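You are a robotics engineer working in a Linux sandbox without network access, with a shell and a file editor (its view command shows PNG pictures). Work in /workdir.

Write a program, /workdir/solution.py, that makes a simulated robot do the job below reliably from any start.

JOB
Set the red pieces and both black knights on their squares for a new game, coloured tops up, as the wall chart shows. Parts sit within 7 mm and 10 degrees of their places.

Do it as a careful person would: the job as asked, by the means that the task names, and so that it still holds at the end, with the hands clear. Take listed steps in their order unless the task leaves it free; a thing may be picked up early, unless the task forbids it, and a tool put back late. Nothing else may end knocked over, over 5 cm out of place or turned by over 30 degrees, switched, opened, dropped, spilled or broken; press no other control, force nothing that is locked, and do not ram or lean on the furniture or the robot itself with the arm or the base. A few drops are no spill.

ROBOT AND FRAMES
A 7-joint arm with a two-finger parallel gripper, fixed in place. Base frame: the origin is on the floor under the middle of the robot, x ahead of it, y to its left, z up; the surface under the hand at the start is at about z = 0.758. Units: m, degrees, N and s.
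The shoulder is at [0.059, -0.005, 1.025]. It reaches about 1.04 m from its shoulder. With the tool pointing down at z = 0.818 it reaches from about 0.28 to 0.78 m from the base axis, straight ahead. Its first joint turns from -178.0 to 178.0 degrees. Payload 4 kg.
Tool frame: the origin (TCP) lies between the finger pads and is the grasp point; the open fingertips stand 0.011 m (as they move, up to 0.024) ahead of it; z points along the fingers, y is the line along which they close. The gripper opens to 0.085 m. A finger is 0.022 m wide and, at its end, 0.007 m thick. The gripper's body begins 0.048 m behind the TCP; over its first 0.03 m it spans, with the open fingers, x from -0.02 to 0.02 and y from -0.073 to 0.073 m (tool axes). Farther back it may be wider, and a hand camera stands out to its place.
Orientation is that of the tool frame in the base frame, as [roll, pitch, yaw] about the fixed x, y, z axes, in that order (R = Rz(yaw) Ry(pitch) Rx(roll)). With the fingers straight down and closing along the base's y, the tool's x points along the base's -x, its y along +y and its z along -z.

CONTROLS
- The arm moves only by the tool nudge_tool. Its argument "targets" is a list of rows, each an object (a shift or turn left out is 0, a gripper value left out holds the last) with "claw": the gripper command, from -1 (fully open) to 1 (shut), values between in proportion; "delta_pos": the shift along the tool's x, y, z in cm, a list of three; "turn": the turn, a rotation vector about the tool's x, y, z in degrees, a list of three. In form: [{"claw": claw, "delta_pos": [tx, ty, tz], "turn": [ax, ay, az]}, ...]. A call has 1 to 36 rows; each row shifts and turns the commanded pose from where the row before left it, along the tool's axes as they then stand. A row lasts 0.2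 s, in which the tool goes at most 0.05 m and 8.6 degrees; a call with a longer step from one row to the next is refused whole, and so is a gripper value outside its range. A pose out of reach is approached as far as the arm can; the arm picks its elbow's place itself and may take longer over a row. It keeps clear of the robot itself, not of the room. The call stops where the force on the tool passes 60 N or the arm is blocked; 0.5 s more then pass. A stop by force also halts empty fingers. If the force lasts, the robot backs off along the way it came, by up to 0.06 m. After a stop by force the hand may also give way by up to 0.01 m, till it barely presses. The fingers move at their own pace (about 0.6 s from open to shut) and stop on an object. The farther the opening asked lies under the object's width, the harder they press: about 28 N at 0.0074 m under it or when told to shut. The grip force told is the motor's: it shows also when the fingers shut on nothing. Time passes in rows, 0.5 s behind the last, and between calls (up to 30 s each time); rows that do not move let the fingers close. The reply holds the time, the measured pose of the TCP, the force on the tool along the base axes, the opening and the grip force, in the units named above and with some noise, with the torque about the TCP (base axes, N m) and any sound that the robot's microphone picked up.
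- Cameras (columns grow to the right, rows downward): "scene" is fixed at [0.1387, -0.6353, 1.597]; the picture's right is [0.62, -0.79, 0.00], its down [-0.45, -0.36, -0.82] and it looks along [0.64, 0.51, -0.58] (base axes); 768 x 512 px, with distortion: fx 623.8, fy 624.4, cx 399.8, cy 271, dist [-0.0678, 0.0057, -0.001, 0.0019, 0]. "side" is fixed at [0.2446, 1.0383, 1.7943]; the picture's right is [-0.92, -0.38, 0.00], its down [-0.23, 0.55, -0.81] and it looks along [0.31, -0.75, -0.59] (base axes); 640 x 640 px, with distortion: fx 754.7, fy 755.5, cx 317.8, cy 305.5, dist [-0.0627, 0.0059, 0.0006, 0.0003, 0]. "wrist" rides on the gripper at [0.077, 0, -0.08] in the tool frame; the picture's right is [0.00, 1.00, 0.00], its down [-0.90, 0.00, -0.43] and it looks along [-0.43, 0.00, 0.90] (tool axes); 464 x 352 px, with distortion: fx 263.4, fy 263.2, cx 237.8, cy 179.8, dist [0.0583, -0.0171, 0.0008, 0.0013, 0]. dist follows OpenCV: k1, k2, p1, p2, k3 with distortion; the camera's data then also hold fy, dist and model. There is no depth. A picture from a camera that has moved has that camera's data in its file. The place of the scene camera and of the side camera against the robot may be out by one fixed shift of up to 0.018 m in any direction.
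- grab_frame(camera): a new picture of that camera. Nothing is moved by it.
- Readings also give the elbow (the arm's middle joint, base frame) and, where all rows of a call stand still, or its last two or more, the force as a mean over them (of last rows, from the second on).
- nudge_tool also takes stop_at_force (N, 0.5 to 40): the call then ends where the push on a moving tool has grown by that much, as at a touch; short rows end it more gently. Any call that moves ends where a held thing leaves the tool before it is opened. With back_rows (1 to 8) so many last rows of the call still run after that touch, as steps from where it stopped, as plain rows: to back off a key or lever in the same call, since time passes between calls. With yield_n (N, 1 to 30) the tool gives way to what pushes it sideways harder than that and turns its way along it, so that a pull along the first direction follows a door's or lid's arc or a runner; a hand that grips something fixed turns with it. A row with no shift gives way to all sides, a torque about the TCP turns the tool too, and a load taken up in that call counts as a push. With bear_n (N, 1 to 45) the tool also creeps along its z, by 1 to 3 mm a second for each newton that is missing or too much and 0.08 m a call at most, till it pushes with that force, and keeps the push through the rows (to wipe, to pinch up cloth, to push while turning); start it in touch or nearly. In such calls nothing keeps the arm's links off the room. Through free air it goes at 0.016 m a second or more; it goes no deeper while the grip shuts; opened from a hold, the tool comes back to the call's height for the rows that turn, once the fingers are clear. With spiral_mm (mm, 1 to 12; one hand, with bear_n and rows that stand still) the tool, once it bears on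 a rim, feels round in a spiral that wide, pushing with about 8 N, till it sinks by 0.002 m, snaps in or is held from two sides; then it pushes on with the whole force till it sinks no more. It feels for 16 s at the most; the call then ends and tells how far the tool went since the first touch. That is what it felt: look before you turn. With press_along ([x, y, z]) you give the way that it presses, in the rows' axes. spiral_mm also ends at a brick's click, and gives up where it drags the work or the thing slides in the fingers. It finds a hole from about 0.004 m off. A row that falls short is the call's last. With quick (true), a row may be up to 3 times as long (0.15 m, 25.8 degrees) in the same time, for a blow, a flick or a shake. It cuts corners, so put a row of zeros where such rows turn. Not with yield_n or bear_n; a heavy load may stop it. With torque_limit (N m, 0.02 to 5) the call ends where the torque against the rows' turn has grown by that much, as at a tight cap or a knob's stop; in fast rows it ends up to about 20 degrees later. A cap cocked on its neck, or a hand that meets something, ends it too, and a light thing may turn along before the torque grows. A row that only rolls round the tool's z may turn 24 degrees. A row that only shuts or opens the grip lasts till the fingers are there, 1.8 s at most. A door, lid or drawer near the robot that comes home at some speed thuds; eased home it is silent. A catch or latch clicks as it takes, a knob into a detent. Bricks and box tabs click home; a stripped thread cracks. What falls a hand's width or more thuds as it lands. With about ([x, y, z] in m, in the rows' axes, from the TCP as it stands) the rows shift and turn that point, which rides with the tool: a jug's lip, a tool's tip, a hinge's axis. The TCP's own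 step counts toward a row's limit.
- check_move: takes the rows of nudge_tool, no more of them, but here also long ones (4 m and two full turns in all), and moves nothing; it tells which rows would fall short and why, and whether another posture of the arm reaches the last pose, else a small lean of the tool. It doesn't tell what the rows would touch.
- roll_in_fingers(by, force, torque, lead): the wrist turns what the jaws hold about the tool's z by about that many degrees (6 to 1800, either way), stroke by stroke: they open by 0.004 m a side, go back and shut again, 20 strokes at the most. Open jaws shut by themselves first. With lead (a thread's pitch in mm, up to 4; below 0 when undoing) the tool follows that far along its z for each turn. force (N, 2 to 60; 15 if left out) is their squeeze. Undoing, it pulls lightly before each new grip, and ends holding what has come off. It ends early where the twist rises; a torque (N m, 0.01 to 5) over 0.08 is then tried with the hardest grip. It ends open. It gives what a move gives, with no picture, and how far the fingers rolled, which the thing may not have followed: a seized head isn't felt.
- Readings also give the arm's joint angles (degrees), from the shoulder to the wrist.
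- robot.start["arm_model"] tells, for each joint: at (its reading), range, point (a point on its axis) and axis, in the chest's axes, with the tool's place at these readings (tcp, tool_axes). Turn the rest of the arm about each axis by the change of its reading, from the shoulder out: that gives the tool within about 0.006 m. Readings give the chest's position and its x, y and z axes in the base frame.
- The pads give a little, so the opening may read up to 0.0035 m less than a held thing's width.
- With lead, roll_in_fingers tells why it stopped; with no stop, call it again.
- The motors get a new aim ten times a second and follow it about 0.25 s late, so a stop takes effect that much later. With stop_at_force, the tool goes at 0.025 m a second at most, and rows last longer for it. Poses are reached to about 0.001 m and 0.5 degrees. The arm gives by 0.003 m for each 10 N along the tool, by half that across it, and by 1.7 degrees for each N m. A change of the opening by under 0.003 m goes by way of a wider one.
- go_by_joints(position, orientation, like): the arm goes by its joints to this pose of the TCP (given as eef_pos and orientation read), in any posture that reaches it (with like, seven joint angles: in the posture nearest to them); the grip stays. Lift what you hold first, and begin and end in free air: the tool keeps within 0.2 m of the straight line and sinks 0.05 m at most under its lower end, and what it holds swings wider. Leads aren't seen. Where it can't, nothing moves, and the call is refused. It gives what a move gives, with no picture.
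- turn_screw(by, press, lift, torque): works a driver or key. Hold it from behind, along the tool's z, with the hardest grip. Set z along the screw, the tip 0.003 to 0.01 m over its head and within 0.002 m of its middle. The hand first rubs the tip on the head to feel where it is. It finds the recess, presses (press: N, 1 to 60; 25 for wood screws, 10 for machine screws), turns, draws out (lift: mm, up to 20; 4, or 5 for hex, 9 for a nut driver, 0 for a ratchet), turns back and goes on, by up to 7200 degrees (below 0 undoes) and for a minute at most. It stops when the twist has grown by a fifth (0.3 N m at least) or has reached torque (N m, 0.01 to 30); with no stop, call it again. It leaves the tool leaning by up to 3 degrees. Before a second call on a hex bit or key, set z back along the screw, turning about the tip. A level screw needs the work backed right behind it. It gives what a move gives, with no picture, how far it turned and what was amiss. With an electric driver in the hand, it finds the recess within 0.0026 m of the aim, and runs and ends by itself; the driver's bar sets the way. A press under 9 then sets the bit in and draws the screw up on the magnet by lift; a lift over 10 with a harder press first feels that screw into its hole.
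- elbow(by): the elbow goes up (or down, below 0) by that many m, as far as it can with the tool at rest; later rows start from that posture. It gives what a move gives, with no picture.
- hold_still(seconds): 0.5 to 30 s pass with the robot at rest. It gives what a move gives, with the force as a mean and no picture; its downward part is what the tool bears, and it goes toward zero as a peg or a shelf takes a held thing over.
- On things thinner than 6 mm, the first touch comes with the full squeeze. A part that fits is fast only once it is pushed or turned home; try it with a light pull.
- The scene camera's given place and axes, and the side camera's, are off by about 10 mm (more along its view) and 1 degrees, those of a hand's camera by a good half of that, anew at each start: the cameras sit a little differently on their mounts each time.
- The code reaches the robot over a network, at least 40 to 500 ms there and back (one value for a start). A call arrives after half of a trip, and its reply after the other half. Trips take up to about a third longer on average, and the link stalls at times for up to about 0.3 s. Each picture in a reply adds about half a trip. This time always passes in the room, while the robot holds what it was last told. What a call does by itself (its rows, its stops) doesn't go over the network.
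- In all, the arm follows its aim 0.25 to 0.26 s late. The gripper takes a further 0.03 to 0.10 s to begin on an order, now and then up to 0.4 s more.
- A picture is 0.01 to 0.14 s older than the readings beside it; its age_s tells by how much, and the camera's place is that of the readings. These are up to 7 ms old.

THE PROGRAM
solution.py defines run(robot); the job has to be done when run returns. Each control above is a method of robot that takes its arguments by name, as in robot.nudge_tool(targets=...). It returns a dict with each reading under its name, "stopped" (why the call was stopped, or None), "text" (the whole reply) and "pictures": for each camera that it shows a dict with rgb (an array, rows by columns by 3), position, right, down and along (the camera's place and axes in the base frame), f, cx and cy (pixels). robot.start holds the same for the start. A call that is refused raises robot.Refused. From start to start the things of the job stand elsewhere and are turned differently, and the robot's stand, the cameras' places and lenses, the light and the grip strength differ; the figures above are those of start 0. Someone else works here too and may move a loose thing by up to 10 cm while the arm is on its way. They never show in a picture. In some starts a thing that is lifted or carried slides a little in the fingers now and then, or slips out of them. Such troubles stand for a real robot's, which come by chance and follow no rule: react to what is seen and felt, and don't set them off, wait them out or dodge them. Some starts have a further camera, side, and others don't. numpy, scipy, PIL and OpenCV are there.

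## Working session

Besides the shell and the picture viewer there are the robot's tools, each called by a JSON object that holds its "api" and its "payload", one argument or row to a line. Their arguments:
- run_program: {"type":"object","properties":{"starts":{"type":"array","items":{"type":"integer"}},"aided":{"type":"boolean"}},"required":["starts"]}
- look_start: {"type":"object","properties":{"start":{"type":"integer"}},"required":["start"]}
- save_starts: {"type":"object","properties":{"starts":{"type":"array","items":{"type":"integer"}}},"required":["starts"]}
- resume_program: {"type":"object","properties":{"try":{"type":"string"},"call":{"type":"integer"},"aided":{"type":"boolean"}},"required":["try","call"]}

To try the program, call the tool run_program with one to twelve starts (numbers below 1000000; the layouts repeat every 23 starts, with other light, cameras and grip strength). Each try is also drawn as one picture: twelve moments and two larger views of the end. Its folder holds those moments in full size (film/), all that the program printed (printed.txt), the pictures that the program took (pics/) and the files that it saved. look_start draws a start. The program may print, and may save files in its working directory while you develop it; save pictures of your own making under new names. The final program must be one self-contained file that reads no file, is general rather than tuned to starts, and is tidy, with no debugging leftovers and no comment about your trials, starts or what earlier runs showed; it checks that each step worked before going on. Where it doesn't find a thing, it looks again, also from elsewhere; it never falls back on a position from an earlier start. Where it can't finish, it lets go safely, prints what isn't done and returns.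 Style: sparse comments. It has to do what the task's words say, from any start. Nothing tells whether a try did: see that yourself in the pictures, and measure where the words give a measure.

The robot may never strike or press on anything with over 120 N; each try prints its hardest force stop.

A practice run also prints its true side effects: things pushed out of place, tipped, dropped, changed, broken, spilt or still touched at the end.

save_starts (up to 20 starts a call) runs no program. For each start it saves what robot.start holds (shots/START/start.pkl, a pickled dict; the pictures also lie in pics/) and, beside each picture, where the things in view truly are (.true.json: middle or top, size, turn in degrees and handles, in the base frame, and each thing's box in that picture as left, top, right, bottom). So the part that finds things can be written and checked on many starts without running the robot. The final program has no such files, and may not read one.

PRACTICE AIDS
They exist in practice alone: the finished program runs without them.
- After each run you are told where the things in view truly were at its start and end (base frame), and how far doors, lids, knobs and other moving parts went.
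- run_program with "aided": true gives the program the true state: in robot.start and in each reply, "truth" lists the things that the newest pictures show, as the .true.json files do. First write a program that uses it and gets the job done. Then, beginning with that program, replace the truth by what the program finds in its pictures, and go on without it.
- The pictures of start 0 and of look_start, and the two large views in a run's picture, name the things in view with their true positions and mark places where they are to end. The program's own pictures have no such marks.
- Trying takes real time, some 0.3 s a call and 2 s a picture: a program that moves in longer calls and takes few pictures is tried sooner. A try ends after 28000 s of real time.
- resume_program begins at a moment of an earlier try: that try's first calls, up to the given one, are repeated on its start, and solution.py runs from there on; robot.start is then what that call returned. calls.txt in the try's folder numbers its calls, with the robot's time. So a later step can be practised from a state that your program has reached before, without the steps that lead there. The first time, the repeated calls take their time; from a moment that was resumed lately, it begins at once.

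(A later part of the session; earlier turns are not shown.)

View /workdir/v/a.png

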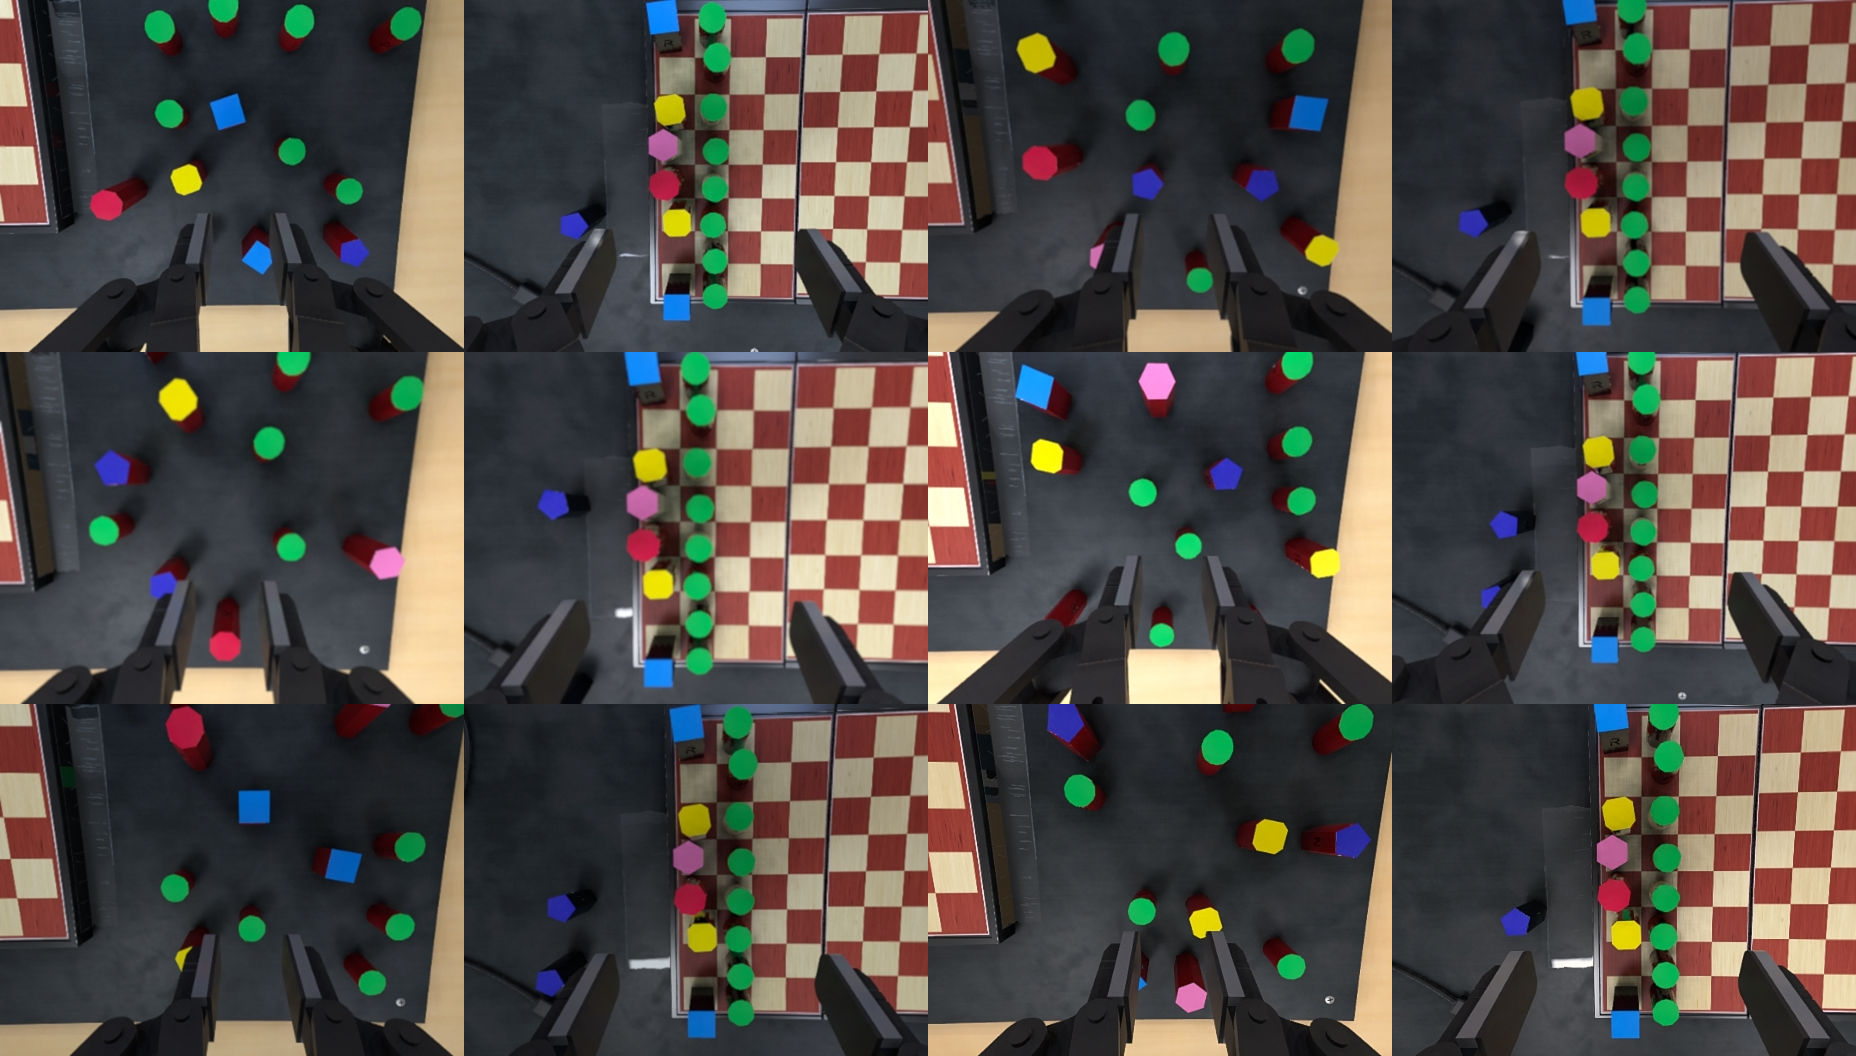

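```bash
cd /workdir; mkdir -p src; cat > src/a_head.py <<'E'
"""Sets up the chess board as the wall chart shows, guided by the wrist camera.

Lengths are in metres and angles in radians. The board's frame has its origin on the fold,
x towards file A (away from the robot) and y towards rank 1 (black).
"""
from collections import namedtuple
from dataclasses import dataclass

import cv2
import numpy as np
from scipy.optimize import least_squares
from scipy.spatial.transform import Rotation

DEG = np.pi / 180
UP = np.array([0.0, 0.0, 1.0])

DESK_Z = 0.758
SQUARE = 0.028
FOLD = 0.0035
BOARD_HALF = 0.125
BOARD_THICKNESS = 0.019

E
cat > src/b_kinds.py <<'E'

class Kind:
    """A prism with a coloured top; its faces are given as they point on the chart."""

    def __init__(self, name, height, faces, apothems, symmetry, hue, saturation):
        self.name, self.height, self.symmetry = name, height, symmetry * DEG
        self.hue, self.saturation = hue, saturation
        self.faces = np.array(faces) * DEG
        self.apothems = np.resize(apothems, len(faces))
        normals = heading(self.faces)[:, :2]
        self.corners = np.array([np.linalg.solve(normals[[k - 1, k]], self.apothems[[k - 1, k]])
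                                 for k in range(len(faces))])
        self.radius = np.linalg.norm(self.corners, axis=1).max()

    def outside(self, points, yaw):
        """How far points (from the prism's axis) lie outside its walls."""
        return (points[..., :2] @ heading(self.faces + yaw)[:, :2].T - self.apothems).max(-1)

    def span(self, angle):
        """The width along a direction, and how far the middle of that width is from the axis."""
        reach = self.corners @ heading(angle)[:2]
        return reach.max() - reach.min(), (reach.max() + reach.min()) / 2


def heading(angle):
    return np.stack([np.cos(angle), np.sin(angle), np.zeros_like(angle)], -1)


def turn(vector):
    return Rotation.from_rotvec(vector).as_matrix()


def wrap(angle, period=2 * np.pi):
    return (angle + period / 2) % period - period / 2


PAWN = Kind("pawn", 0.0295, range(0, 360, 15), 0.0089, 15, (60, 88), (140, 255))
ROOK = Kind("rook", 0.035, range(0, 360, 90), 0.0095, 90, (96, 111), (150, 255))
KNIGHT = Kind("knight", 0.040, range(36, 360, 72), 0.0089, 72, (112, 132), (125, 255))
BISHOP = Kind("bishop", 0.040, range(0, 360, 45), (0.009, 0.0101), 90, (23, 36), (165, 255))
QUEEN = Kind("queen", 0.046, range(0, 360, 60), 0.0091, 60, (146, 168), (65, 165))
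KING = Kind("king", 0.051, np.arange(22.5, 360, 45), 0.0088, 45, (168, 177), (170, 255))
KINDS = (PAWN, ROOK, KNIGHT, BISHOP, QUEEN, KING)
BACK_RANK = (ROOK, KNIGHT, BISHOP, QUEEN, KING, BISHOP, KNIGHT, ROOK)

E
cat > src/c_view.py <<'E'

class View:
    """A picture with its camera; mount is the camera's shift and turn from its given place."""

    def __init__(self, picture, mount=np.zeros(6)):
        self.picture, self.rgb = picture, np.ascontiguousarray(picture["rgb"])
        given = Rotation.from_matrix(np.array([picture[k] for k in ("right", "down", "along")]).T)
        self.origin = np.array(picture["position"]) + given.apply(mount[:3])
        self.axes = given.as_matrix() @ turn(mount[3:])
        self.focal = np.array([picture["f"], picture.get("fy", picture["f"])])
        self.centre = np.array([picture["cx"], picture["cy"]])
        self.dist = np.array(picture.get("dist", np.zeros(5)), float)

    def project(self, points):
        local = (points - self.origin) @ self.axes
        x, y = np.moveaxis(np.clip(local[..., :2] / np.maximum(local[..., 2:], 1e-3), -2, 2), -1, 0)
        k1, k2, p1, p2, k3 = self.dist
        r = x * x + y * y
        s = 1 + r * (k1 + r * (k2 + r * k3))
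        bent = [x * s + 2 * p1 * x * y + p2 * (r + 2 * x * x), y * s + p1 * (r + 2 * y * y) + 2 * p2 * x * y]
        return np.stack(bent, -1) * self.focal + self.centre

    def rays(self, pixels):
        flat = ((pixels - self.centre) / self.focal).reshape(-1, 1, 2)
        flat = cv2.undistortPoints(flat, np.eye(3), self.dist)[:, 0]
        return np.c_[flat, np.ones(len(flat))] @ self.axes.T

    def meet(self, rays, point, normal=UP):
        return self.origin + rays * ((point - self.origin) @ normal / (rays @ normal))[..., None]

    def contains(self, pixels, border):
        return ((pixels >= border) & (pixels <= np.array(self.rgb.shape[1::-1]) - 1 - border)).all(-1)

    def colours(self, pixels):
        grid = np.atleast_2d(pixels).reshape(-1, pixels.shape[-2], 2).astype(np.float32)
        found = cv2.remap(self.rgb.astype(np.float32), grid, None, cv2.INTER_LINEAR)
        return found.reshape(*pixels.shape[:-1], 3)


class Board:
    def __init__(self, x, y, z, yaw):
        self.origin, self.yaw = np.array([x, y, z]), yaw
        self.axes = turn(UP * yaw)

    def point(self, u, v):
        return self.origin + np.stack([u, v, np.zeros_like(u)], -1) @ self.axes.T

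    def square(self, file, rank):
        """The middle of a square; file 0 is A."""
        return self.point((3.5 - file) * SQUARE, (4.5 - rank) * SQUARE + np.sign(4.5 - rank) * FOLD / 2)

    def crossings(self):
        """The inner corners of the red half."""
        u, v = np.meshgrid(np.arange(-3, 4) * SQUARE, -np.arange(1, 4) * SQUARE - FOLD / 2)
        return self.point(u.ravel(), v.ravel())

    def outside(self, points):
        return np.abs((points - self.origin) @ self.axes)[..., :2].max(-1) - BOARD_HALF


def find_board(view):
    """Matches the squares' pattern in the picture as seen from above; None if it isn't there."""
    step, z = 0.002, DESK_Z + BOARD_THICKNESS
    xs, ys = np.arange(0.2, 1.15, step), np.arange(-0.7, 0.7, step)
    grid = np.stack(np.broadcast_arrays(xs[:, None], ys[None, :], z), -1)
    r, g, b = np.moveaxis(view.colours(view.project(grid)), -1, 0)
    dark = (r > 50) & (r > 1.5 * g) & (r > 1.5 * b)
    light = (g > 90) & (r > 0.92 * g) & (r < 1.3 * g)
    signal = light.astype(np.float32) - dark
    x, y = np.meshgrid(*[np.arange(-80, 81) * step] * 2, indexing="ij")
    best = (0.0, None)
    for yaw in np.arange(-40, 41, 2) * DEG:
        u, v = x * np.cos(yaw) + y * np.sin(yaw), y * np.cos(yaw) - x * np.sin(yaw)
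        v = v - np.sign(v) * FOLD / 2
        pattern = -np.sign(np.sin(np.pi * u / SQUARE) * np.sin(np.pi * v / SQUARE))
        pattern = (pattern * (np.maximum(abs(u), abs(v)) < 4 * SQUARE)).astype(np.float32)
        match = cv2.matchTemplate(signal, pattern, cv2.TM_CCORR) / np.abs(pattern).sum()
        i, j = np.unravel_index(match.argmax(), match.shape)
        if match[i, j] > best[0]:
            best = (match[i, j], Board(xs[i + 80], ys[j + 80], z, yaw))
    return best[1] if best[0] > 0.4 else None


def find_crossings(view, board):
    """The numbers and exact pixels of the board's crossings that the picture shows."""
    green = view.rgb[:, :, 1].astype(np.float32)
    saddle = np.array([[1, 1, 0], [-1, -1, 0], [1, -1, 0], [-1, 1, 0]]) @ board.axes.T * 0.005
    shifts = np.stack(np.meshgrid(*[np.arange(-0.012, 0.0121, 0.001)] * 2, [0.0]), -1).reshape(-1, 3)
    numbers, pixels = [], []
    for number, point in enumerate(board.crossings()):
        tried = view.project(point + shifts[:, None] + saddle)
        a, b, c, d = view.colours(tried)[..., 1].T
        contrast = abs(a + b - c - d) / 2 - abs(a - b) - abs(c - d)
        good = contrast > max(0.8 * contrast.max(), 45)
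        if not good.any() or shifts[good].std(0).max() > 0.004:
            continue
        guess = view.project(point + shifts[good].mean(0))
        if view.contains(guess, 9):
            exact = cv2.cornerSubPix(green, np.float32([[guess]]), (5, 5), (-1, -1), (3, 30, 0.01))[0, 0]
            if np.linalg.norm(exact - guess) < 3.5:
                numbers.append(number)
                pixels.append(exact)
    return np.array(numbers, int), np.reshape(pixels, (-1, 2))


def calibrate(pictures, board):
    """The wrist camera's mount and the board's place, and each picture's count of matching crossings."""
    x = np.r_[np.zeros(6), board.origin, board.yaw]
    scale = np.r_[[0.006] * 3, [0.012] * 3, [0.02] * 4]
    start = x.copy()
    for _ in range(2):
        seen = [find_crossings(View(picture, x[:6]), Board(*x[6:])) for picture in pictures]

        def misses(x):
            points = Board(*x[6:]).crossings()
            return [View(picture, x[:6]).project(points[numbers]) - pixels
                    for picture, (numbers, pixels) in zip(pictures, seen)]

        def residuals(x):
            return np.r_[np.concatenate(misses(x)).ravel(), 0.3 * (x - start) / scale]

        x = least_squares(residuals, x, loss="soft_l1", f_scale=0.4, x_scale=scale).x
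    return x[:6], Board(*x[6:]), [int((np.linalg.norm(miss, axis=1) < 1).sum()) for miss in misses(x)]


Blob = namedtuple("Blob", "kind middle rays whole")
Cap = namedtuple("Cap", "centre yaw scale cover")


def find_blobs(view):
    """Patches in the colours of the pieces' tops, each with the rays through its outline."""
    hsv = cv2.cvtColor(cv2.GaussianBlur(view.rgb, (0, 0), 0.7), cv2.COLOR_RGB2HSV)
    blobs = []
    for kind in KINDS:
        mask = cv2.inRange(hsv, (kind.hue[0], kind.saturation[0], 60), (kind.hue[1], kind.saturation[1], 255))
        count, labels, stats, _ = cv2.connectedComponentsWithStats(
            cv2.morphologyEx(mask, cv2.MORPH_OPEN, np.ones((3, 3), np.uint8)))
        for label in np.flatnonzero(stats[1:, cv2.CC_STAT_AREA] >= 40) + 1:
            patch = labels == label
            patch &= hsv[:, :, 2] > 0.7 * np.percentile(hsv[patch, 2], 85)
            contours, _ = cv2.findContours(patch.astype(np.uint8), cv2.RETR_EXTERNAL, cv2.CHAIN_APPROX_NONE)
            for contour in contours:
                if cv2.contourArea(contour) >= 30:
                    outline = sharpen(view, contour[:, 0].astype(float), np.median(view.rgb[patch], axis=0))
                    whole = view.contains(contour[:, 0], 1.5).all()
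                    blobs.append(Blob(kind, view.rays(outline.mean(0))[0], view.rays(outline), whole))
    return blobs


def sharpen(view, contour, colour):
    """Moves each point of an outline to where the colour has changed half way."""
    along = np.roll(contour, -2, 0) - np.roll(contour, 2, 0)
    outward = along[:, ::-1] * [-1, 1] / np.maximum(np.linalg.norm(along, axis=1, keepdims=True), 1e-6)
    steps = np.arange(-2.5, 3.6, 0.5)
    profile = view.colours(contour[:, None] + outward[:, None] * steps[:, None])
    change = profile[:, -1] - colour
    share = np.einsum("nsc,nc->ns", profile - colour, change) / np.maximum((change ** 2).sum(1), 1)[:, None]
    inside = 1 - np.clip((share - 0.2) / 0.6, 0, 1)
    return contour + outward * (steps[0] - 0.25 + 0.5 * inside.sum(1))[:, None]


def fit_outline(kind, points):
    """Fits a kind's outline to points in a plane; cover is the share of it that they trace."""
    centre = (points.max(0) + points.min(0)) / 2
    yaws = np.arange(0, kind.symmetry, 4 * DEG)
    yaw = min(yaws, key=lambda yaw: np.std(kind.outside(points - centre, yaw)))
    scale = 1.0
    for spread in (2e-3, 1e-3, 7e-4, 5e-4, 4e-4, 4e-4, 4e-4):
        arms, normals = points - centre, heading(kind.faces + yaw)[:, :2]
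        beyond = arms @ normals.T - scale * kind.apothems
        face = beyond.argmax(1)
        miss, n = beyond.max(1), normals[face]
        slopes = np.c_[n, arms[:, 0] * n[:, 1] - arms[:, 1] * n[:, 0], kind.apothems[face]]
        weighted = slopes.T / (1 + (miss / spread) ** 2)
        step = np.linalg.solve(weighted @ slopes + np.diag([1e-3, 1e-3, 1e-5, 1e-6]), weighted @ miss)
        centre, yaw, scale = centre + step[:2], yaw + step[2], scale + step[3]
    on = arms[abs(miss) < 7e-4]
    sectors = np.unique(np.floor(np.arctan2(on[:, 1], on[:, 0]) / (15 * DEG)))
    return Cap(centre, wrap(yaw, kind.symmetry), scale, min(len(sectors) / 24, len(on) / len(points)))

E
cat > t_vis.py <<'E'
import pickle,glob,time,collections,sys
exec(''.join(open(f).read() for f in sorted(glob.glob('src/[abc]_*.py'))))
np.set_printoptions(precision=2,suppress=True,linewidth=170)
E=collections.defaultdict(list);B=collections.defaultdict(list);PT=collections.defaultdict(list)
for f in sorted(glob.glob('runs/005*/log.pkl')):
    L=pickle.load(open(f,'rb'));pics=[r['pictures']['wrist'] for _,r in L];T=L[0][1]['truth']
    t=time.time();b=find_board(View(pics[0]));t1=time.time()
    m,b2,n=calibrate(pics[:5],b)
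    print(f,(b.origin-b2.origin)*1000,'mount',m[:3]*1000,m[3:]/DEG,'board',b2.origin*1000,round(b2.yaw/DEG,2),n,round(t1-t,2),round(time.time()-t1,2))
    ee=[]
    for k in (5,6,7,8):
        v=View(pics[k],m)
        for bl in find_blobs(v):
            base=b2.origin[2]
            if b2.outside(v.meet(bl.middle,UP*(base+bl.kind.height)))>-0.01: base=0.758
            P=v.meet(bl.rays,UP*(base+bl.kind.height))[:,:2]
            c=fit_outline(bl.kind,P)
            if c.cover<0.85: continue
            PT[bl.kind.name].append((P-c.centre)@turn(UP*c.yaw)[:2,:2])
            if base>0.76:
                q=(np.r_[c.centre,0]-b2.origin)@b2.axes
                B[(int(round(3.5-q[0]/SQUARE)),int(round(4.5-q[1]/SQUARE)),bl.kind.name)].append([q[0]*1000,q[1]*1000,wrap(c.yaw-b2.yaw,bl.kind.symmetry)/DEG,c.scale])
            elif k<7:
                t=min(T,key=lambda t:np.linalg.norm(t['centre'][:2]-c.centre))
                if not t['name'].endswith(bl.kind.name): print('WRONG',t,bl.kind.name)
                e=(c.centre-t['centre'][:2])*1000;ee.append(e)
                E[bl.kind.name].append([*e,wrap(c.yaw-t['yaw']*DEG-np.pi/2,bl.kind.symmetry)/DEG,c.scale,c.cover])
    print('   n',len(ee),np.mean(ee,0),np.std(ee,0))
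for k,v in E.items(): print(k,len(v),np.mean(v,0),np.std(v,0))
for k in sorted(B): 
    v=np.array(B[k]);v[:,0]-=(3.5-k[0])*28;v[:,1]-=(4.5-k[1])*28+1.75;print(k,len(v),v.mean(0),v.std(0))
img=np.full((600,1800,3),255,np.uint8)
for i,K in enumerate(KINDS):
    P=np.concatenate(PT[K.name]);o=np.array([300*i+150,150])
    for p in P: cv2.circle(img,tuple((p*12000+o).astype(int)),0,(0,0,0))
    cv2.polylines(img,[(K.corners*12000+o).astype(np.int32)],True,(0,0,255))
cv2.imwrite('v/a.png',img[:300])
E
python3 t_vis.py
```

```text
runs/005_start18/log.pkl [-1.77  1.37 -0.16] mount [-2.91  1.09 -9.71] [ 0.33  0.64 -0.12] board [699.77 200.63 777.16] 0.18 [21, 20, 21, 21, 21] 0.91 0.77
   n 26 [-0.07  0.7 ] [0.4  0.61]
runs/005_start2/log.pkl [ 0.12 -5.14 -0.01] mount [-4.01  2.47  2.78] [ 0.37 -0.09  0.1 ] board [699.88 299.14 777.01] -0.09 [21, 20, 18, 21, 21] 0.58 0.62
   n 26 [-0.14 -0.54] [0.52 0.5 ]
runs/005_start21/log.pkl [-6.7   6.14 -0.03] mount [ 3.18 -4.21  2.66] [ 0.3   0.77 -0.24] board [700.7  199.86 777.03] -0.14 [21, 21, 21, 21, 21] 0.54 0.7
   n 22 [ 0.64 -0.19] [0.56 0.54]
runs/005_start22/log.pkl [ 4.31 -2.49 -0.7 ] mount [-2.81  5.48 -6.86] [-0.21 -0.05 -0.04] board [699.69 200.49 777.7 ] -0.25 [21, 20, 18, 21, 21] 0.6 0.8
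   n 24 [-0.5   0.86] [0.44 0.48]
runs/005_start37/log.pkl [ -6.73 -10.55   0.41] mount [-0.95 -6.03  0.85] [ 0.15 -1.71  1.38] board [700.73 150.55 776.59] -1.33 [21, 20, 21, 21, 21] 0.65 0.86
   n 23 [-0.64  0.63] [1.61 2.45]
runs/005_start9/log.pkl [-2.75 -3.71  0.31] mount [-2.8  -3.8   5.54] [-0.09  0.04  0.11] board [700.75 199.71 776.69] -0.05 [21, 21, 18, 21, 21] 0.52 0.93
   n 25 [ 1.17 -0.51] [0.61 0.49]
pawn 76 [0.13 0.44 0.34 1.06 1.  ] [1.04 1.26 4.28 0.01 0.01]
rook 17 [-0.15  0.08 -0.36  1.02  0.99] [0.84 0.67 0.62 0.01 0.03]
knight 19 [-0.15 -0.65 -0.03  1.    0.99] [1.15 1.19 0.87 0.01 0.02]
bishop 17 [ 0.06  0.04 -0.01  1.05  1.  ] [0.76 1.34 0.54 0.01 0.  ]
queen 8 [ 0.21  0.3  -0.67  1.03  1.  ] [1.29 0.72 0.68 0.01 0.  ]
king 9 [ 0.46 -0.42 -2.68  1.1   1.  ] [ 0.68  1.14 21.23  0.01  0.01]
(0, 1, 'rook') 3 [-3.62  6.15  7.33  1.01] [0.85 0.56 0.32 0.01]
(0, 2, 'pawn') 7 [-1.53  2.    1.5   1.05] [2.19 0.51 3.08 0.01]
(1, 2, 'pawn') 12 [ 1.46 -1.76  0.4   1.05] [1.63 0.47 3.84 0.01]
(2, 1, 'bishop') 12 [-7.29  1.72  9.09  1.06] [1.45 0.44 0.56 0.01]
(2, 2, 'pawn') 12 [-3.73  0.36 -0.65  1.05] [1.52 0.49 2.66 0.01]
(3, 1, 'queen') 12 [-2.95  5.78  4.98  1.03] [ 1.39  0.45 29.04  0.01]
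(3, 2, 'pawn') 12 [-6.35 -1.5  -0.09  1.04] [1.41 0.45 4.39 0.01]
(4, 1, 'king') 12 [-0.58  4.52 12.53  1.09] [1.34 0.47 0.39 0.01]
(4, 2, 'pawn') 12 [-5.63 -0.96  0.2   1.03] [1.36 0.41 4.72 0.01]
(5, 1, 'bishop') 12 [ 0.19 -2.49  1.9   1.06] [1.32 0.49 0.78 0.  ]
(5, 2, 'pawn') 12 [-4.24  0.36  0.69  1.05] [1.33 0.49 4.19 0.01]
(6, 2, 'pawn') 12 [-3.49 -1.27 -0.21  1.05] [1.24 0.42 4.32 0.01]
(7, 1, 'rook') 12 [-7.15 -1.36 -0.1   1.01] [1.32 0.42 0.21 0.  ]
(7, 2, 'pawn') 12 [-2.13 -1.45 -0.19  1.04] [1.26 0.47 3.14 0.01]
```

View /workdir/v/a.png

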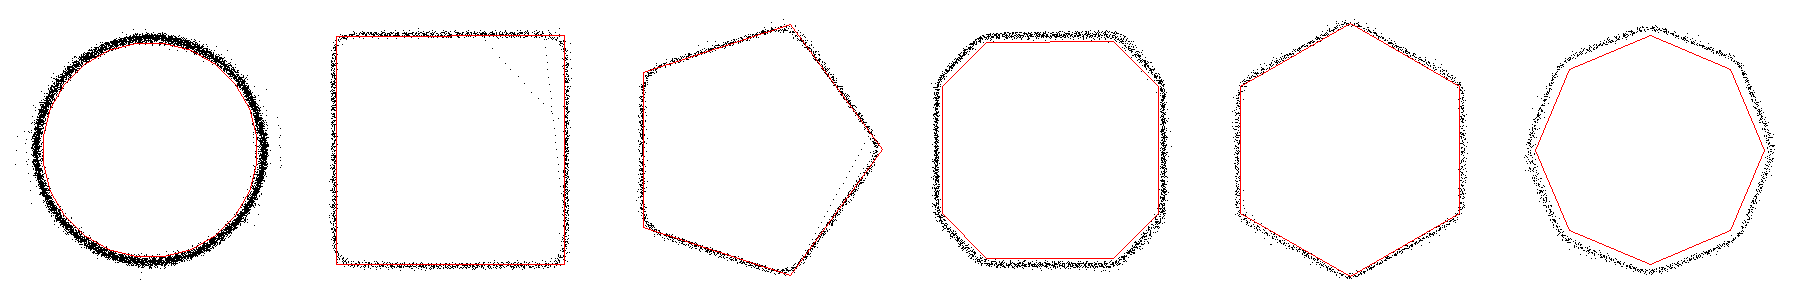

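```bash
cd /workdir; cat > t2.py <<'E'
import pickle,glob,time,collections,sys
exec(''.join(open(f).read() for f in sorted(glob.glob('src/[abc]_*.py'))))
np.set_printoptions(precision=2,suppress=True,linewidth=170)
for f in sorted(glob.glob('runs/005*/log.pkl')):
    L=pickle.load(open(f,'rb'));pics=[r['pictures']['wrist'] for _,r in L]
    b=find_board(View(pics[0]))
    for ks in ([0,1,2,3,4],[0,1,2,3,4,5,7,8]):
        m,b2,n=calibrate([pics[k] for k in ks],b)
        print(f[5:16],'mount',m[:3]*1000,m[3:]/DEG,'board',b2.origin*1000,round(b2.yaw/DEG,2),n)
    s=''
    for k in ks:
        v=View(pics[k],m);nn,px=find_crossings(v,b2)
        if len(nn): e=v.project(b2.crossings()[nn])-px;s+=f' {e.mean(0)}{e.std(0).max():.2f}/{pics[k]["age_s"]}'
    print('   ',s)
ims=[]
for i in (0,12,8):
    v=View(pickle.load(open(f'shots/{i}/start.pkl','rb'))['pictures']['scene'])
    Y,Z=np.meshgrid(np.arange(0.35,-0.35,-0.0008),np.arange(1.4,0.9,-0.0008))
    ims.append(v.colours(v.project(np.stack([Y*0+1.13,Y,Z],-1)))[:,:,::-1])
cv2.imwrite('v/a.png',np.hstack(ims[:2]))
E
python3 t2.py
```

```text
005_start18 mount [-2.91  1.09 -9.71] [ 0.33  0.64 -0.12] board [699.77 200.63 777.16] 0.18 [21, 20, 21, 21, 21]
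005_start18 mount [ -3.     1.12 -10.03] [ 0.33  0.65 -0.01] board [699.87 200.63 777.08] 0.07 [21, 20, 21, 21, 21, 20, 12, 20]
     [-0.11 -0.11]0.14/0.014 [0.01 0.08]0.20/0.031 [-0.02 -0.07]0.13/0.035 [0.11 0.01]0.23/0.019 [-0.08  0.01]0.15/0.013 [-0.16  0.03]0.10/0.042 [0.48 0.25]0.07/0.033 [ 0.02 -0.09]0.13/0.021
005_start2/ mount [-4.01  2.47  2.78] [ 0.37 -0.09  0.1 ] board [699.88 299.14 777.01] -0.09 [21, 20, 18, 21, 21]
005_start2/ mount [-3.67  2.28  2.95] [ 0.32 -0.19  0.05] board [699.84 299.13 776.99] -0.06 [21, 20, 18, 21, 21, 16, 8, 18]
     [ 0.23 -0.02]0.12/0.025 [-0.17  0.02]0.08/0.027 [ 0.05 -0.96]2.24/0.047 [-0.01  0.14]0.09/0.043 [ 0.21 -0.13]0.10/0.042 [-0.01  0.07]0.12/0.03 [0.49 0.1 ]0.59/0.039 [-0.78  0.34]1.24/0.041
005_start21 mount [ 3.18 -4.21  2.66] [ 0.3   0.77 -0.24] board [700.7  199.86 777.03] -0.14 [21, 21, 21, 21, 21]
005_start21 mount [ 3.86 -4.51  2.76] [ 0.22  0.58 -0.35] board [700.62 199.83 776.94] -0.05 [21, 21, 21, 21, 21, 14, 11, 20]
     [ 0.41 -0.  ]0.17/0.04 [ 0.03 -0.07]0.15/0.047 [-0.15  0.  ]0.11/0.029 [-0.03 -0.04]0.07/0.05 [ 0.09 -0.07]0.10/0.038 [-0.16  0.16]0.08/0.022 [0.05 0.05]0.08/0.047 [-0.14 -0.18]1.24/0.038
005_start22 mount [-2.81  5.48 -6.86] [-0.21 -0.05 -0.04] board [699.69 200.49 777.7 ] -0.25 [21, 20, 18, 21, 21]
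005_start22 mount [-2.79  4.88 -6.4 ] [-0.34 -0.03 -0.3 ] board [699.45 200.51 777.31] 0.01 [21, 20, 18, 21, 21, 20, 9, 19]
     [0.07 0.1 ]0.13/0.041 [0.21 0.4 ]1.19/0.026 [ 0.04 -0.84]1.97/0.043 [0.11 0.08]0.07/0.02 [-0.21 -0.03]0.15/0.043 [ 0.06 -0.06]0.14/0.023 [-0.19  0.06]0.07/0.031 [ 0.05 -0.17]0.19/0.016
005_start37 mount [-0.95 -6.03  0.85] [ 0.15 -1.71  1.38] board [700.73 150.55 776.59] -1.33 [21, 20, 21, 21, 21]
005_start37 mount [-1.73 -8.67  2.13] [-0.52 -1.45  0.18] board [699.98 150.6  775.34] -0.11 [21, 20, 20, 21, 19, 16, 0, 10]
     [-0.38  0.29]0.24/0.121 [-0.3  -0.06]1.12/0.096 [ 0.27 -0.32]0.34/0.094 [0.03 0.07]0.24/0.098 [ 0.05 -0.51]0.30/0.122 [0.02 0.25]0.68/0.112 [2.65 0.14]0.36/0.11 [ 0.26 -0.07]2.38/0.111
005_start9/ mount [-2.8  -3.8   5.54] [-0.09  0.04  0.11] board [700.75 199.71 776.69] -0.05 [21, 21, 18, 21, 21]
005_start9/ mount [-2.17 -4.36  5.58] [-0.25 -0.13 -0.  ] board [700.7  199.68 776.53] 0.03 [21, 21, 18, 21, 21, 21, 5, 13]
     [ 0.29 -0.14]0.16/0.035 [ 0.08 -0.01]0.13/0.029 [-0.11 -0.45]1.46/0.042 [ 0.04 -0.05]0.12/0.036 [ 0.04 -0.07]0.16/0.016 [-0.17  0.14]0.15/0.02 [0.56 0.31]0.09/0.042 [ 0.35 -0.03]2.51/0.024[ WARN:0@16.116] global loadsave.cpp:1063 imwrite_ Unsupported depth image for selected encoder is fallbacked to CV_8U.
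```

View /workdir/v/a.png

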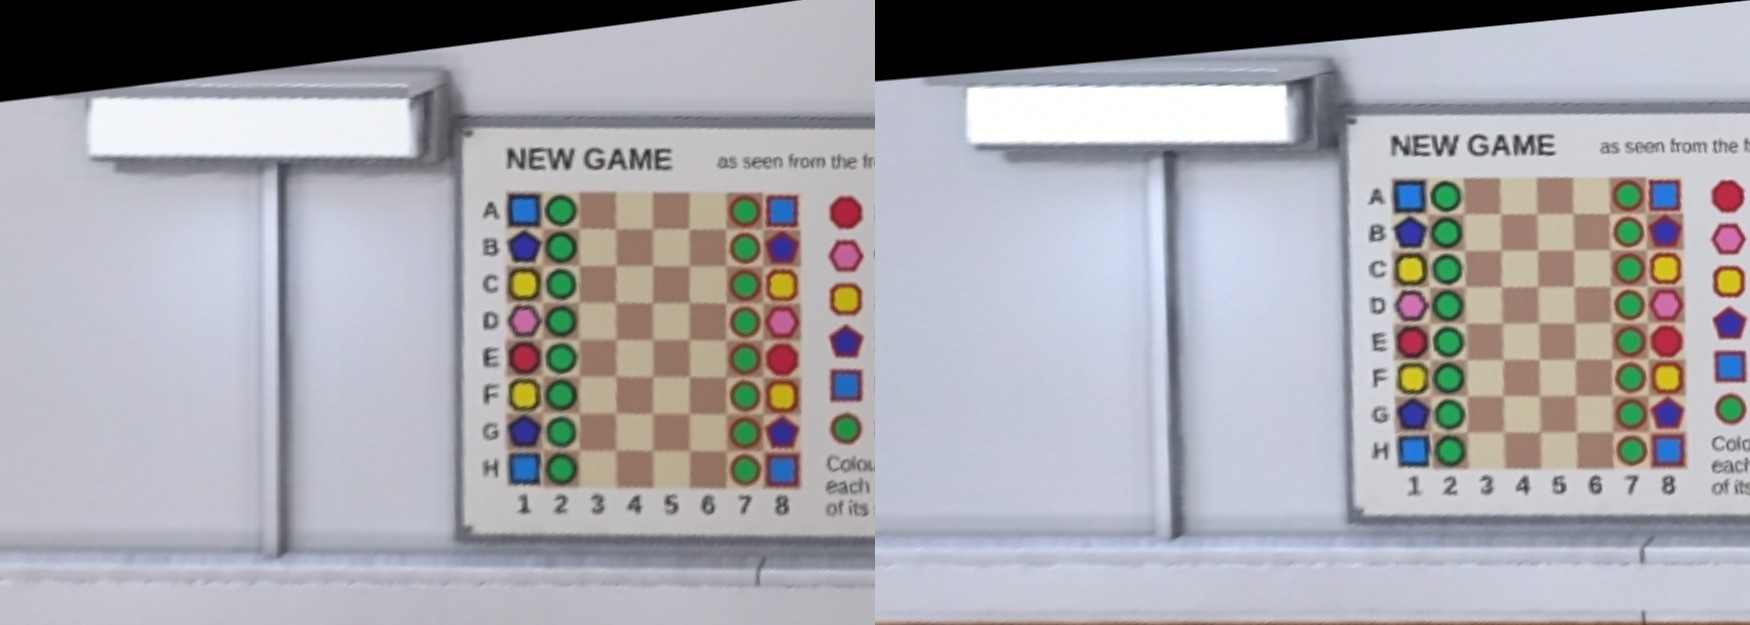

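View /workdir/runs/005_start37/film.png

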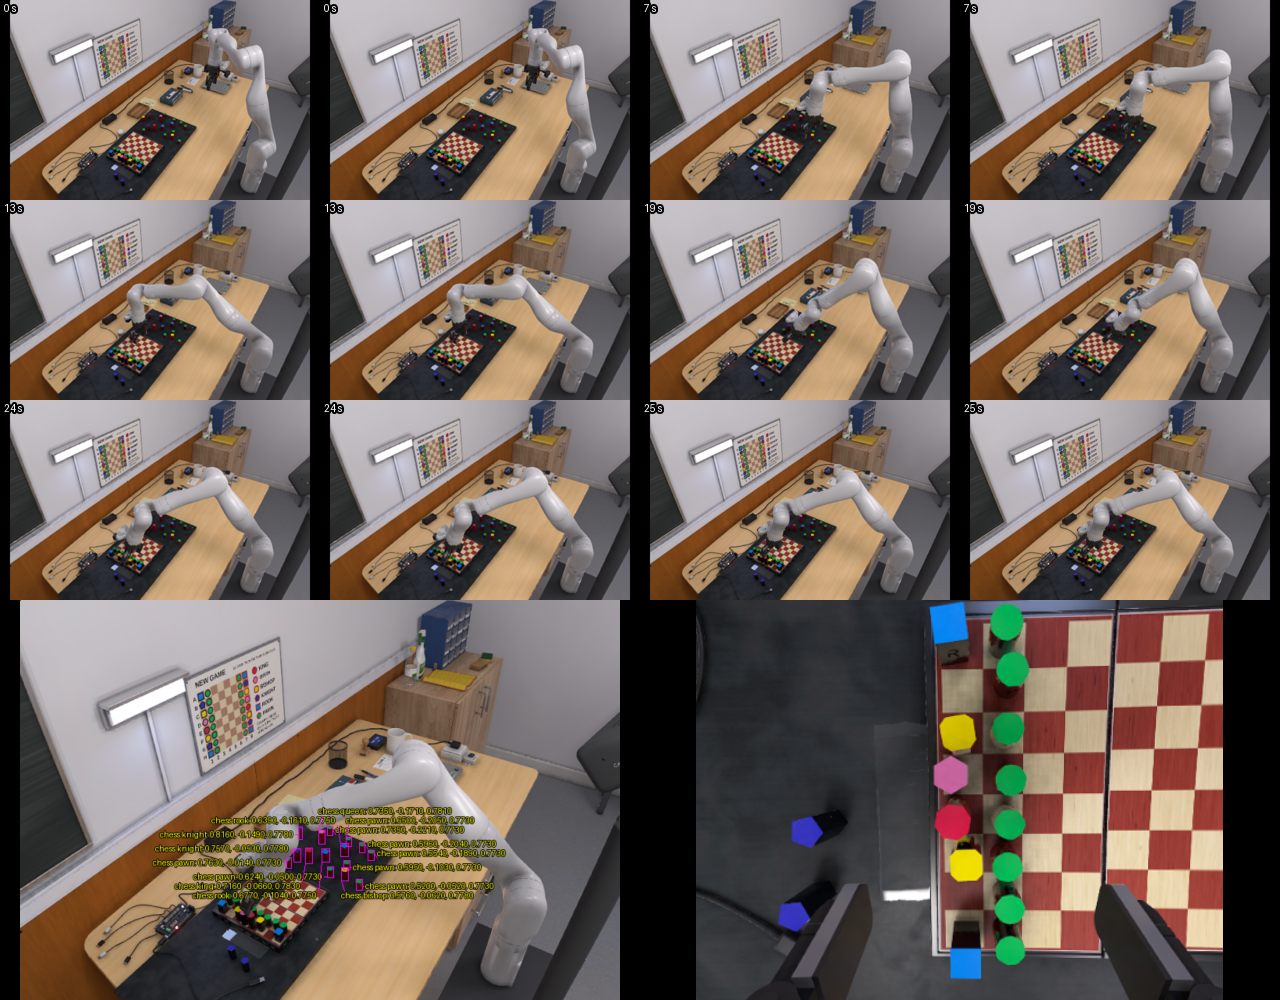

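```bash
cd /workdir; cat > t3.py <<'E'
import pickle,glob,time,collections,sys
exec(''.join(open(f).read() for f in sorted(glob.glob('src/[abc]_*.py'))))
np.set_printoptions(precision=2,suppress=True,linewidth=170)
L=pickle.load(open('runs/005_start21/log.pkl','rb'));pics=[r['pictures']['wrist'] for _,r in L]
m,b2,n=calibrate(pics[:6],find_board(View(pics[0])))
v=View(pics[6],m);r=L[6][0];R=Rotation.from_euler('xyz',r['orientation'],degrees=True).as_matrix();w=r['width'];print(w)
outs=[]
for x in (0.011,0.0135):
    Y,Z=np.meshgrid(np.arange(-0.06,0.06,0.0002),np.arange(0.035,-0.055,-0.0002))
    im=v.colours(v.project(r['eef_pos']+np.stack([Y*0+x,Y,Z],-1)@R.T))[:,:,::-1]
    im=(255*(im/255)**0.5*1.5).clip(0,255).astype(np.uint8).copy()
    for z in np.arange(0.024,-0.055,-0.01): cv2.line(im,(0,int((0.035-z)/0.0002)),(20,int((0.035-z)/0.0002)),(0,0,255));cv2.line(im,(280,int((0.035-z)/0.0002)),(320,int((0.035-z)/0.0002)),(0,0,255))
    for y in (w/2,w/2+0.007,w/2+0.015,w/2+0.025):
        for s in (-1,1): c=int((s*y+0.06)/0.0002);cv2.line(im,(c,0),(c,450),(0,160,0))
    outs.append(im)
v=View(pickle.load(open(f'shots/12/start.pkl','rb'))['pictures']['scene'])
Y,Z=np.meshgrid(np.arange(-0.23,-0.36,-0.00025),np.arange(1.245,1.1325,-0.00025)[:450])
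outs.append(v.colours(v.project(np.stack([Y*0+1.13,Y,Z-0.04],-1)))[:,:,::-1].astype(np.uint8))
cv2.imwrite('v/a.png',np.hstack([o[:450] for o in outs]))
E
python3 t3.py
```

```text
0.0298
```

View /workdir/v/a.png

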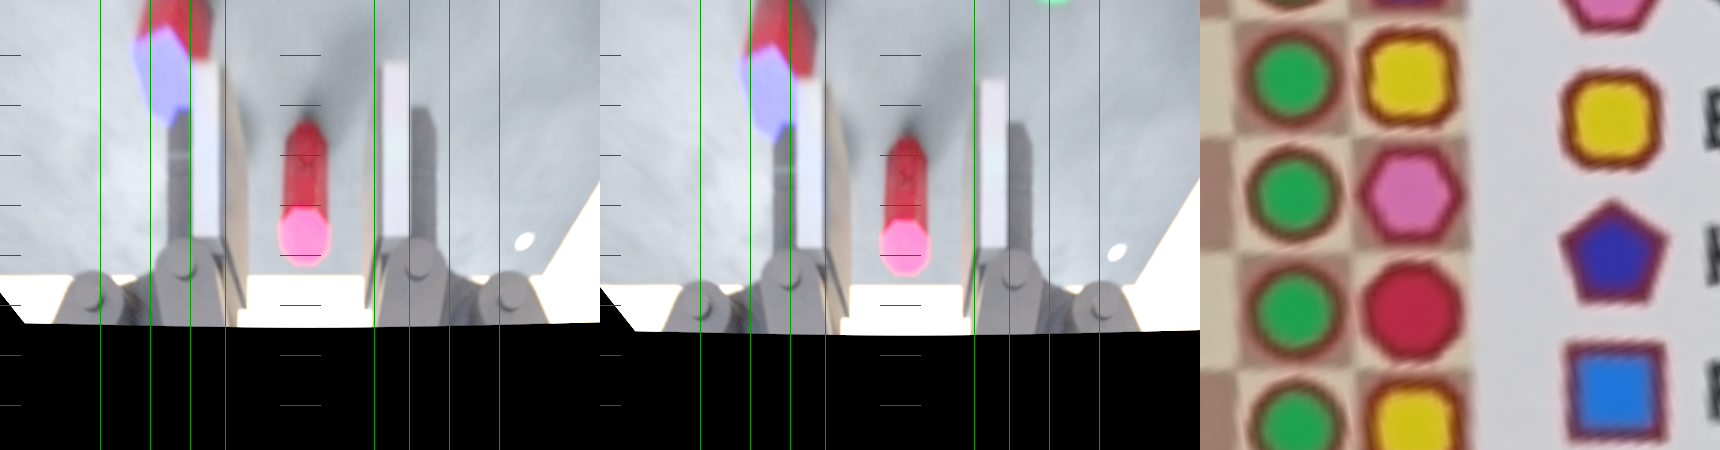

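```bash
cd /workdir; cat > probe_base.py <<'E'
import numpy as np,pickle,time
from scipy.spatial.transform import Rotation as Rot
def tool(yaw,tilt):
    return Rot.from_euler('z',yaw,degrees=True).as_matrix()@Rot.from_euler('y',-tilt,degrees=True).as_matrix()@np.diag([1.,-1,-1])
def eul(R): return Rot.from_matrix(R).as_euler('xyz',degrees=True).tolist()
def run(robot):
    log=[]
    st={'r':robot.start}
    def sync():
        r=st['r'];st['c']=(np.array(r['eef_pos']),Rot.from_euler('xyz',r['orientation'],degrees=True).as_matrix())
    def move(p,R,claw=None,step=0.045,**kw):
        p0,R0=st['c'];p=np.array(p);rv=Rot.from_matrix(R0.T@R).as_rotvec(degrees=True)
        n=int(max(np.linalg.norm(p-p0)/step,np.linalg.norm(rv)/8))+1
        rows=[]
        for i in range(n):
            Ri=R0@Rot.from_rotvec(rv*i/n,degrees=True).as_matrix()
            row={'delta_pos':(Ri.T@(p-p0)/n*100).tolist(),'turn':(rv/n).tolist()}
            if claw is not None: row['claw']=claw
            rows.append(row)
        r=st['r']=robot.nudge_tool(targets=rows+[{}]*(0 if kw else 2),**kw);st['c']=(p,R)
        if r['stopped']: sync()
        return r
    def look(c='wrist'):
        r=robot.grab_frame(camera=c);log.append((st['r'],r))
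    def joints(p,R,like=None):
        st['r']=robot.go_by_joints(position=p,orientation=eul(R),**({'like':like} if like else {}));sync()
E
cp probe_base.py solution.py; cat >> solution.py <<'E'
    joints([0.5,0.1,1.0],tool(0,10),[10,25,0,80,0,65,0])
    move([0.52,0.15,0.85],tool(90,0),claw=0.45)
    for d in [1.5,4,7,10,13,17]:
        z=0.777+0.024-d/1000
        move([0.535,0.15,z],tool(90,0))
        r=move([0.565,0.15,z],tool(90,0),step=0.00095,stop_at_force=3)
        print(d,r['eef_pos'],r['width'],r['ft_force'],'outer',round(r['eef_pos'][0]+r['width']/2,4),bool(r['stopped']))
        move([0.535,0.15,z],tool(90,0))
    move([0.52,0.15,0.95],tool(0,10))
    move([0.70,-0.2,1.05],tool(0,40))
    move([0.95,-0.2,1.08],tool(0,110));look()
    move([0.60,-0.2,1.15],tool(0,40))
    move([0.40,-0.42,1.25],tool(-50,60))
    move([0.33,-0.47,1.38],tool(-50,90));look('scene')
    R=tool(-50,90)
    for a in (45,90,135):
        move([0.33,-0.47,1.38],R@Rot.from_euler('z',a,degrees=True).as_matrix());look('scene')
    pickle.dump(log,open('log.pkl','wb'))
E
```

```text
(no output)
```

{"api": "run_program", "payload": {
  "starts": [0]
}}

```text
start 0: the program ran to its end; ended at 88 s after 34 calls; force stops 0; side effects: none; picture: runs/006_start0/film.png
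truly, at the start (base frame, m): chess pawn middle [0.775, -0.13, 0.773], turned -83.0 degrees; chess pawn middle [0.584, 0.022, 0.773], turned -74.0 degrees; chess pawn middle [0.797, 0.014, 0.773], turned 114.0 degrees; chess pawn middle [0.55, -0.018, 0.773], turned 120.0 degrees; chess pawn middle [0.553, -0.094, 0.773], turned 131.0 degrees; chess pawn middle [0.739, -0.047, 0.773], turned -30.0 degrees; chess pawn middle [0.804, -0.035, 0.773], turned 175.0 degrees; chess pawn middle [0.593, -0.037, 0.773], turned -58.0 degrees; chess rook middle [0.698, -0.051, 0.775], turned -170.0 degrees; chess knight middle [0.643, -0.077, 0.778], turned -22.0 degrees; chess bishop middle [0.637, -0.143, 0.778], turned 134.0 degrees; chess queen middle [0.644, -0.006, 0.781], turned -160.0 degrees; chess king middle [0.694, -0.096, 0.783], turned -36.0 degrees; chess bishop middle [0.829, -0.135, 0.778], turned -123.0 degrees; chess knight middle [0.558, -0.153, 0.778], turned -135.0 degrees; chess rook middle [0.594, -0.111, 0.775], turned -93.0 degrees
truly, at the end (base frame, m): chess pawn middle [0.775, -0.13, 0.773], turned -83.0 degrees; chess pawn middle [0.584, 0.022, 0.773], turned -74.0 degrees; chess pawn middle [0.797, 0.014, 0.773], turned 114.0 degrees; chess pawn middle [0.55, -0.018, 0.773], turned 120.0 degrees; chess pawn middle [0.553, -0.094, 0.773], turned 131.0 degrees; chess pawn middle [0.739, -0.047, 0.773], turned -30.0 degrees; chess pawn middle [0.804, -0.035, 0.773], turned 175.0 degrees; chess pawn middle [0.593, -0.037, 0.773], turned -58.0 degrees; chess rook middle [0.698, -0.051, 0.775], turned -170.0 degrees; chess knight middle [0.643, -0.077, 0.778], turned -22.0 degrees; chess bishop middle [0.637, -0.143, 0.778], turned 134.0 degrees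; chess queen middle [0.644, -0.006, 0.781], turned -160.0 degrees; chess king middle [0.694, -0.096, 0.783], turned -36.0 degrees; chess bishop middle [0.829, -0.135, 0.778], turned -123.0 degrees; chess knight middle [0.558, -0.153, 0.778], turned -135.0 degrees; chess rook middle [0.594, -0.111, 0.775], turned -93.0 degrees
1.5 [0.5629, 0.1517, 0.7989] 0.024 [-1.6, 1.6, -0.9] outer 0.5749 False
4 [0.56, 0.1508, 0.7972] 0.0236 [-0.6, 0.4, -0.2] outer 0.5718 True
7 [0.5534, 0.1502, 0.7937] 0.0233 [-1.8, -0.5, -0.9] outer 0.5651 True
10 [0.5525, 0.1501, 0.7908] 0.0235 [-1.4, 0.3, -0.6] outer 0.5643 True
13 [0.5526, 0.1493, 0.7884] 0.0235 [-1.1, -0.6, -0.6] outer 0.5644 True
17 [0.5526, 0.1503, 0.7838] 0.0235 [-0.9, 0.2, 0.0] outer 0.5644 True
```

```bash
cd /workdir; cat > t3.py <<'E'
import pickle,glob,time,collections,sys
exec(''.join(open(f).read() for f in sorted(glob.glob('src/[abc]_*.py'))))
L=pickle.load(open('runs/006_start0/log.pkl','rb'))
outs=[cv2.resize(L[0][1]['pictures']['wrist']['rgb'][:,:,::-1],(791,600),interpolation=cv2.INTER_CUBIC)]
for r,g in L[1:]:
    v=View(g['pictures']['scene']);R=Rotation.from_euler('xyz',r['orientation'],degrees=True).as_matrix()
    d=R.T@(v.origin-r['eef_pos']);print((d/np.linalg.norm(d)).round(2))
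    A,Z=np.meshgrid(np.arange(-0.065,0.065,0.00025),np.arange(0.045,-0.105,-0.00025)[:600])
    P=np.stack([A*0,A,Z],-1) if abs(d[0])>abs(d[1]) else np.stack([A,A*0,Z],-1)
    im=v.colours(v.project(r['eef_pos']+P@R.T))[:,:,::-1]
    outs.append((255*(im/255)**0.6*1.2).clip(0,255).astype(np.uint8))
cv2.imwrite('v/a.png',np.hstack([outs[0],outs[1],outs[3]]))
cv2.imwrite('v/b.png',np.hstack([outs[2],outs[4]]))
E
python3 t3.py
```

```text
[0.65 0.76 0.02]
[1.   0.08 0.02]
[ 0.76 -0.65  0.02]
[ 0.08 -1.    0.03]
```

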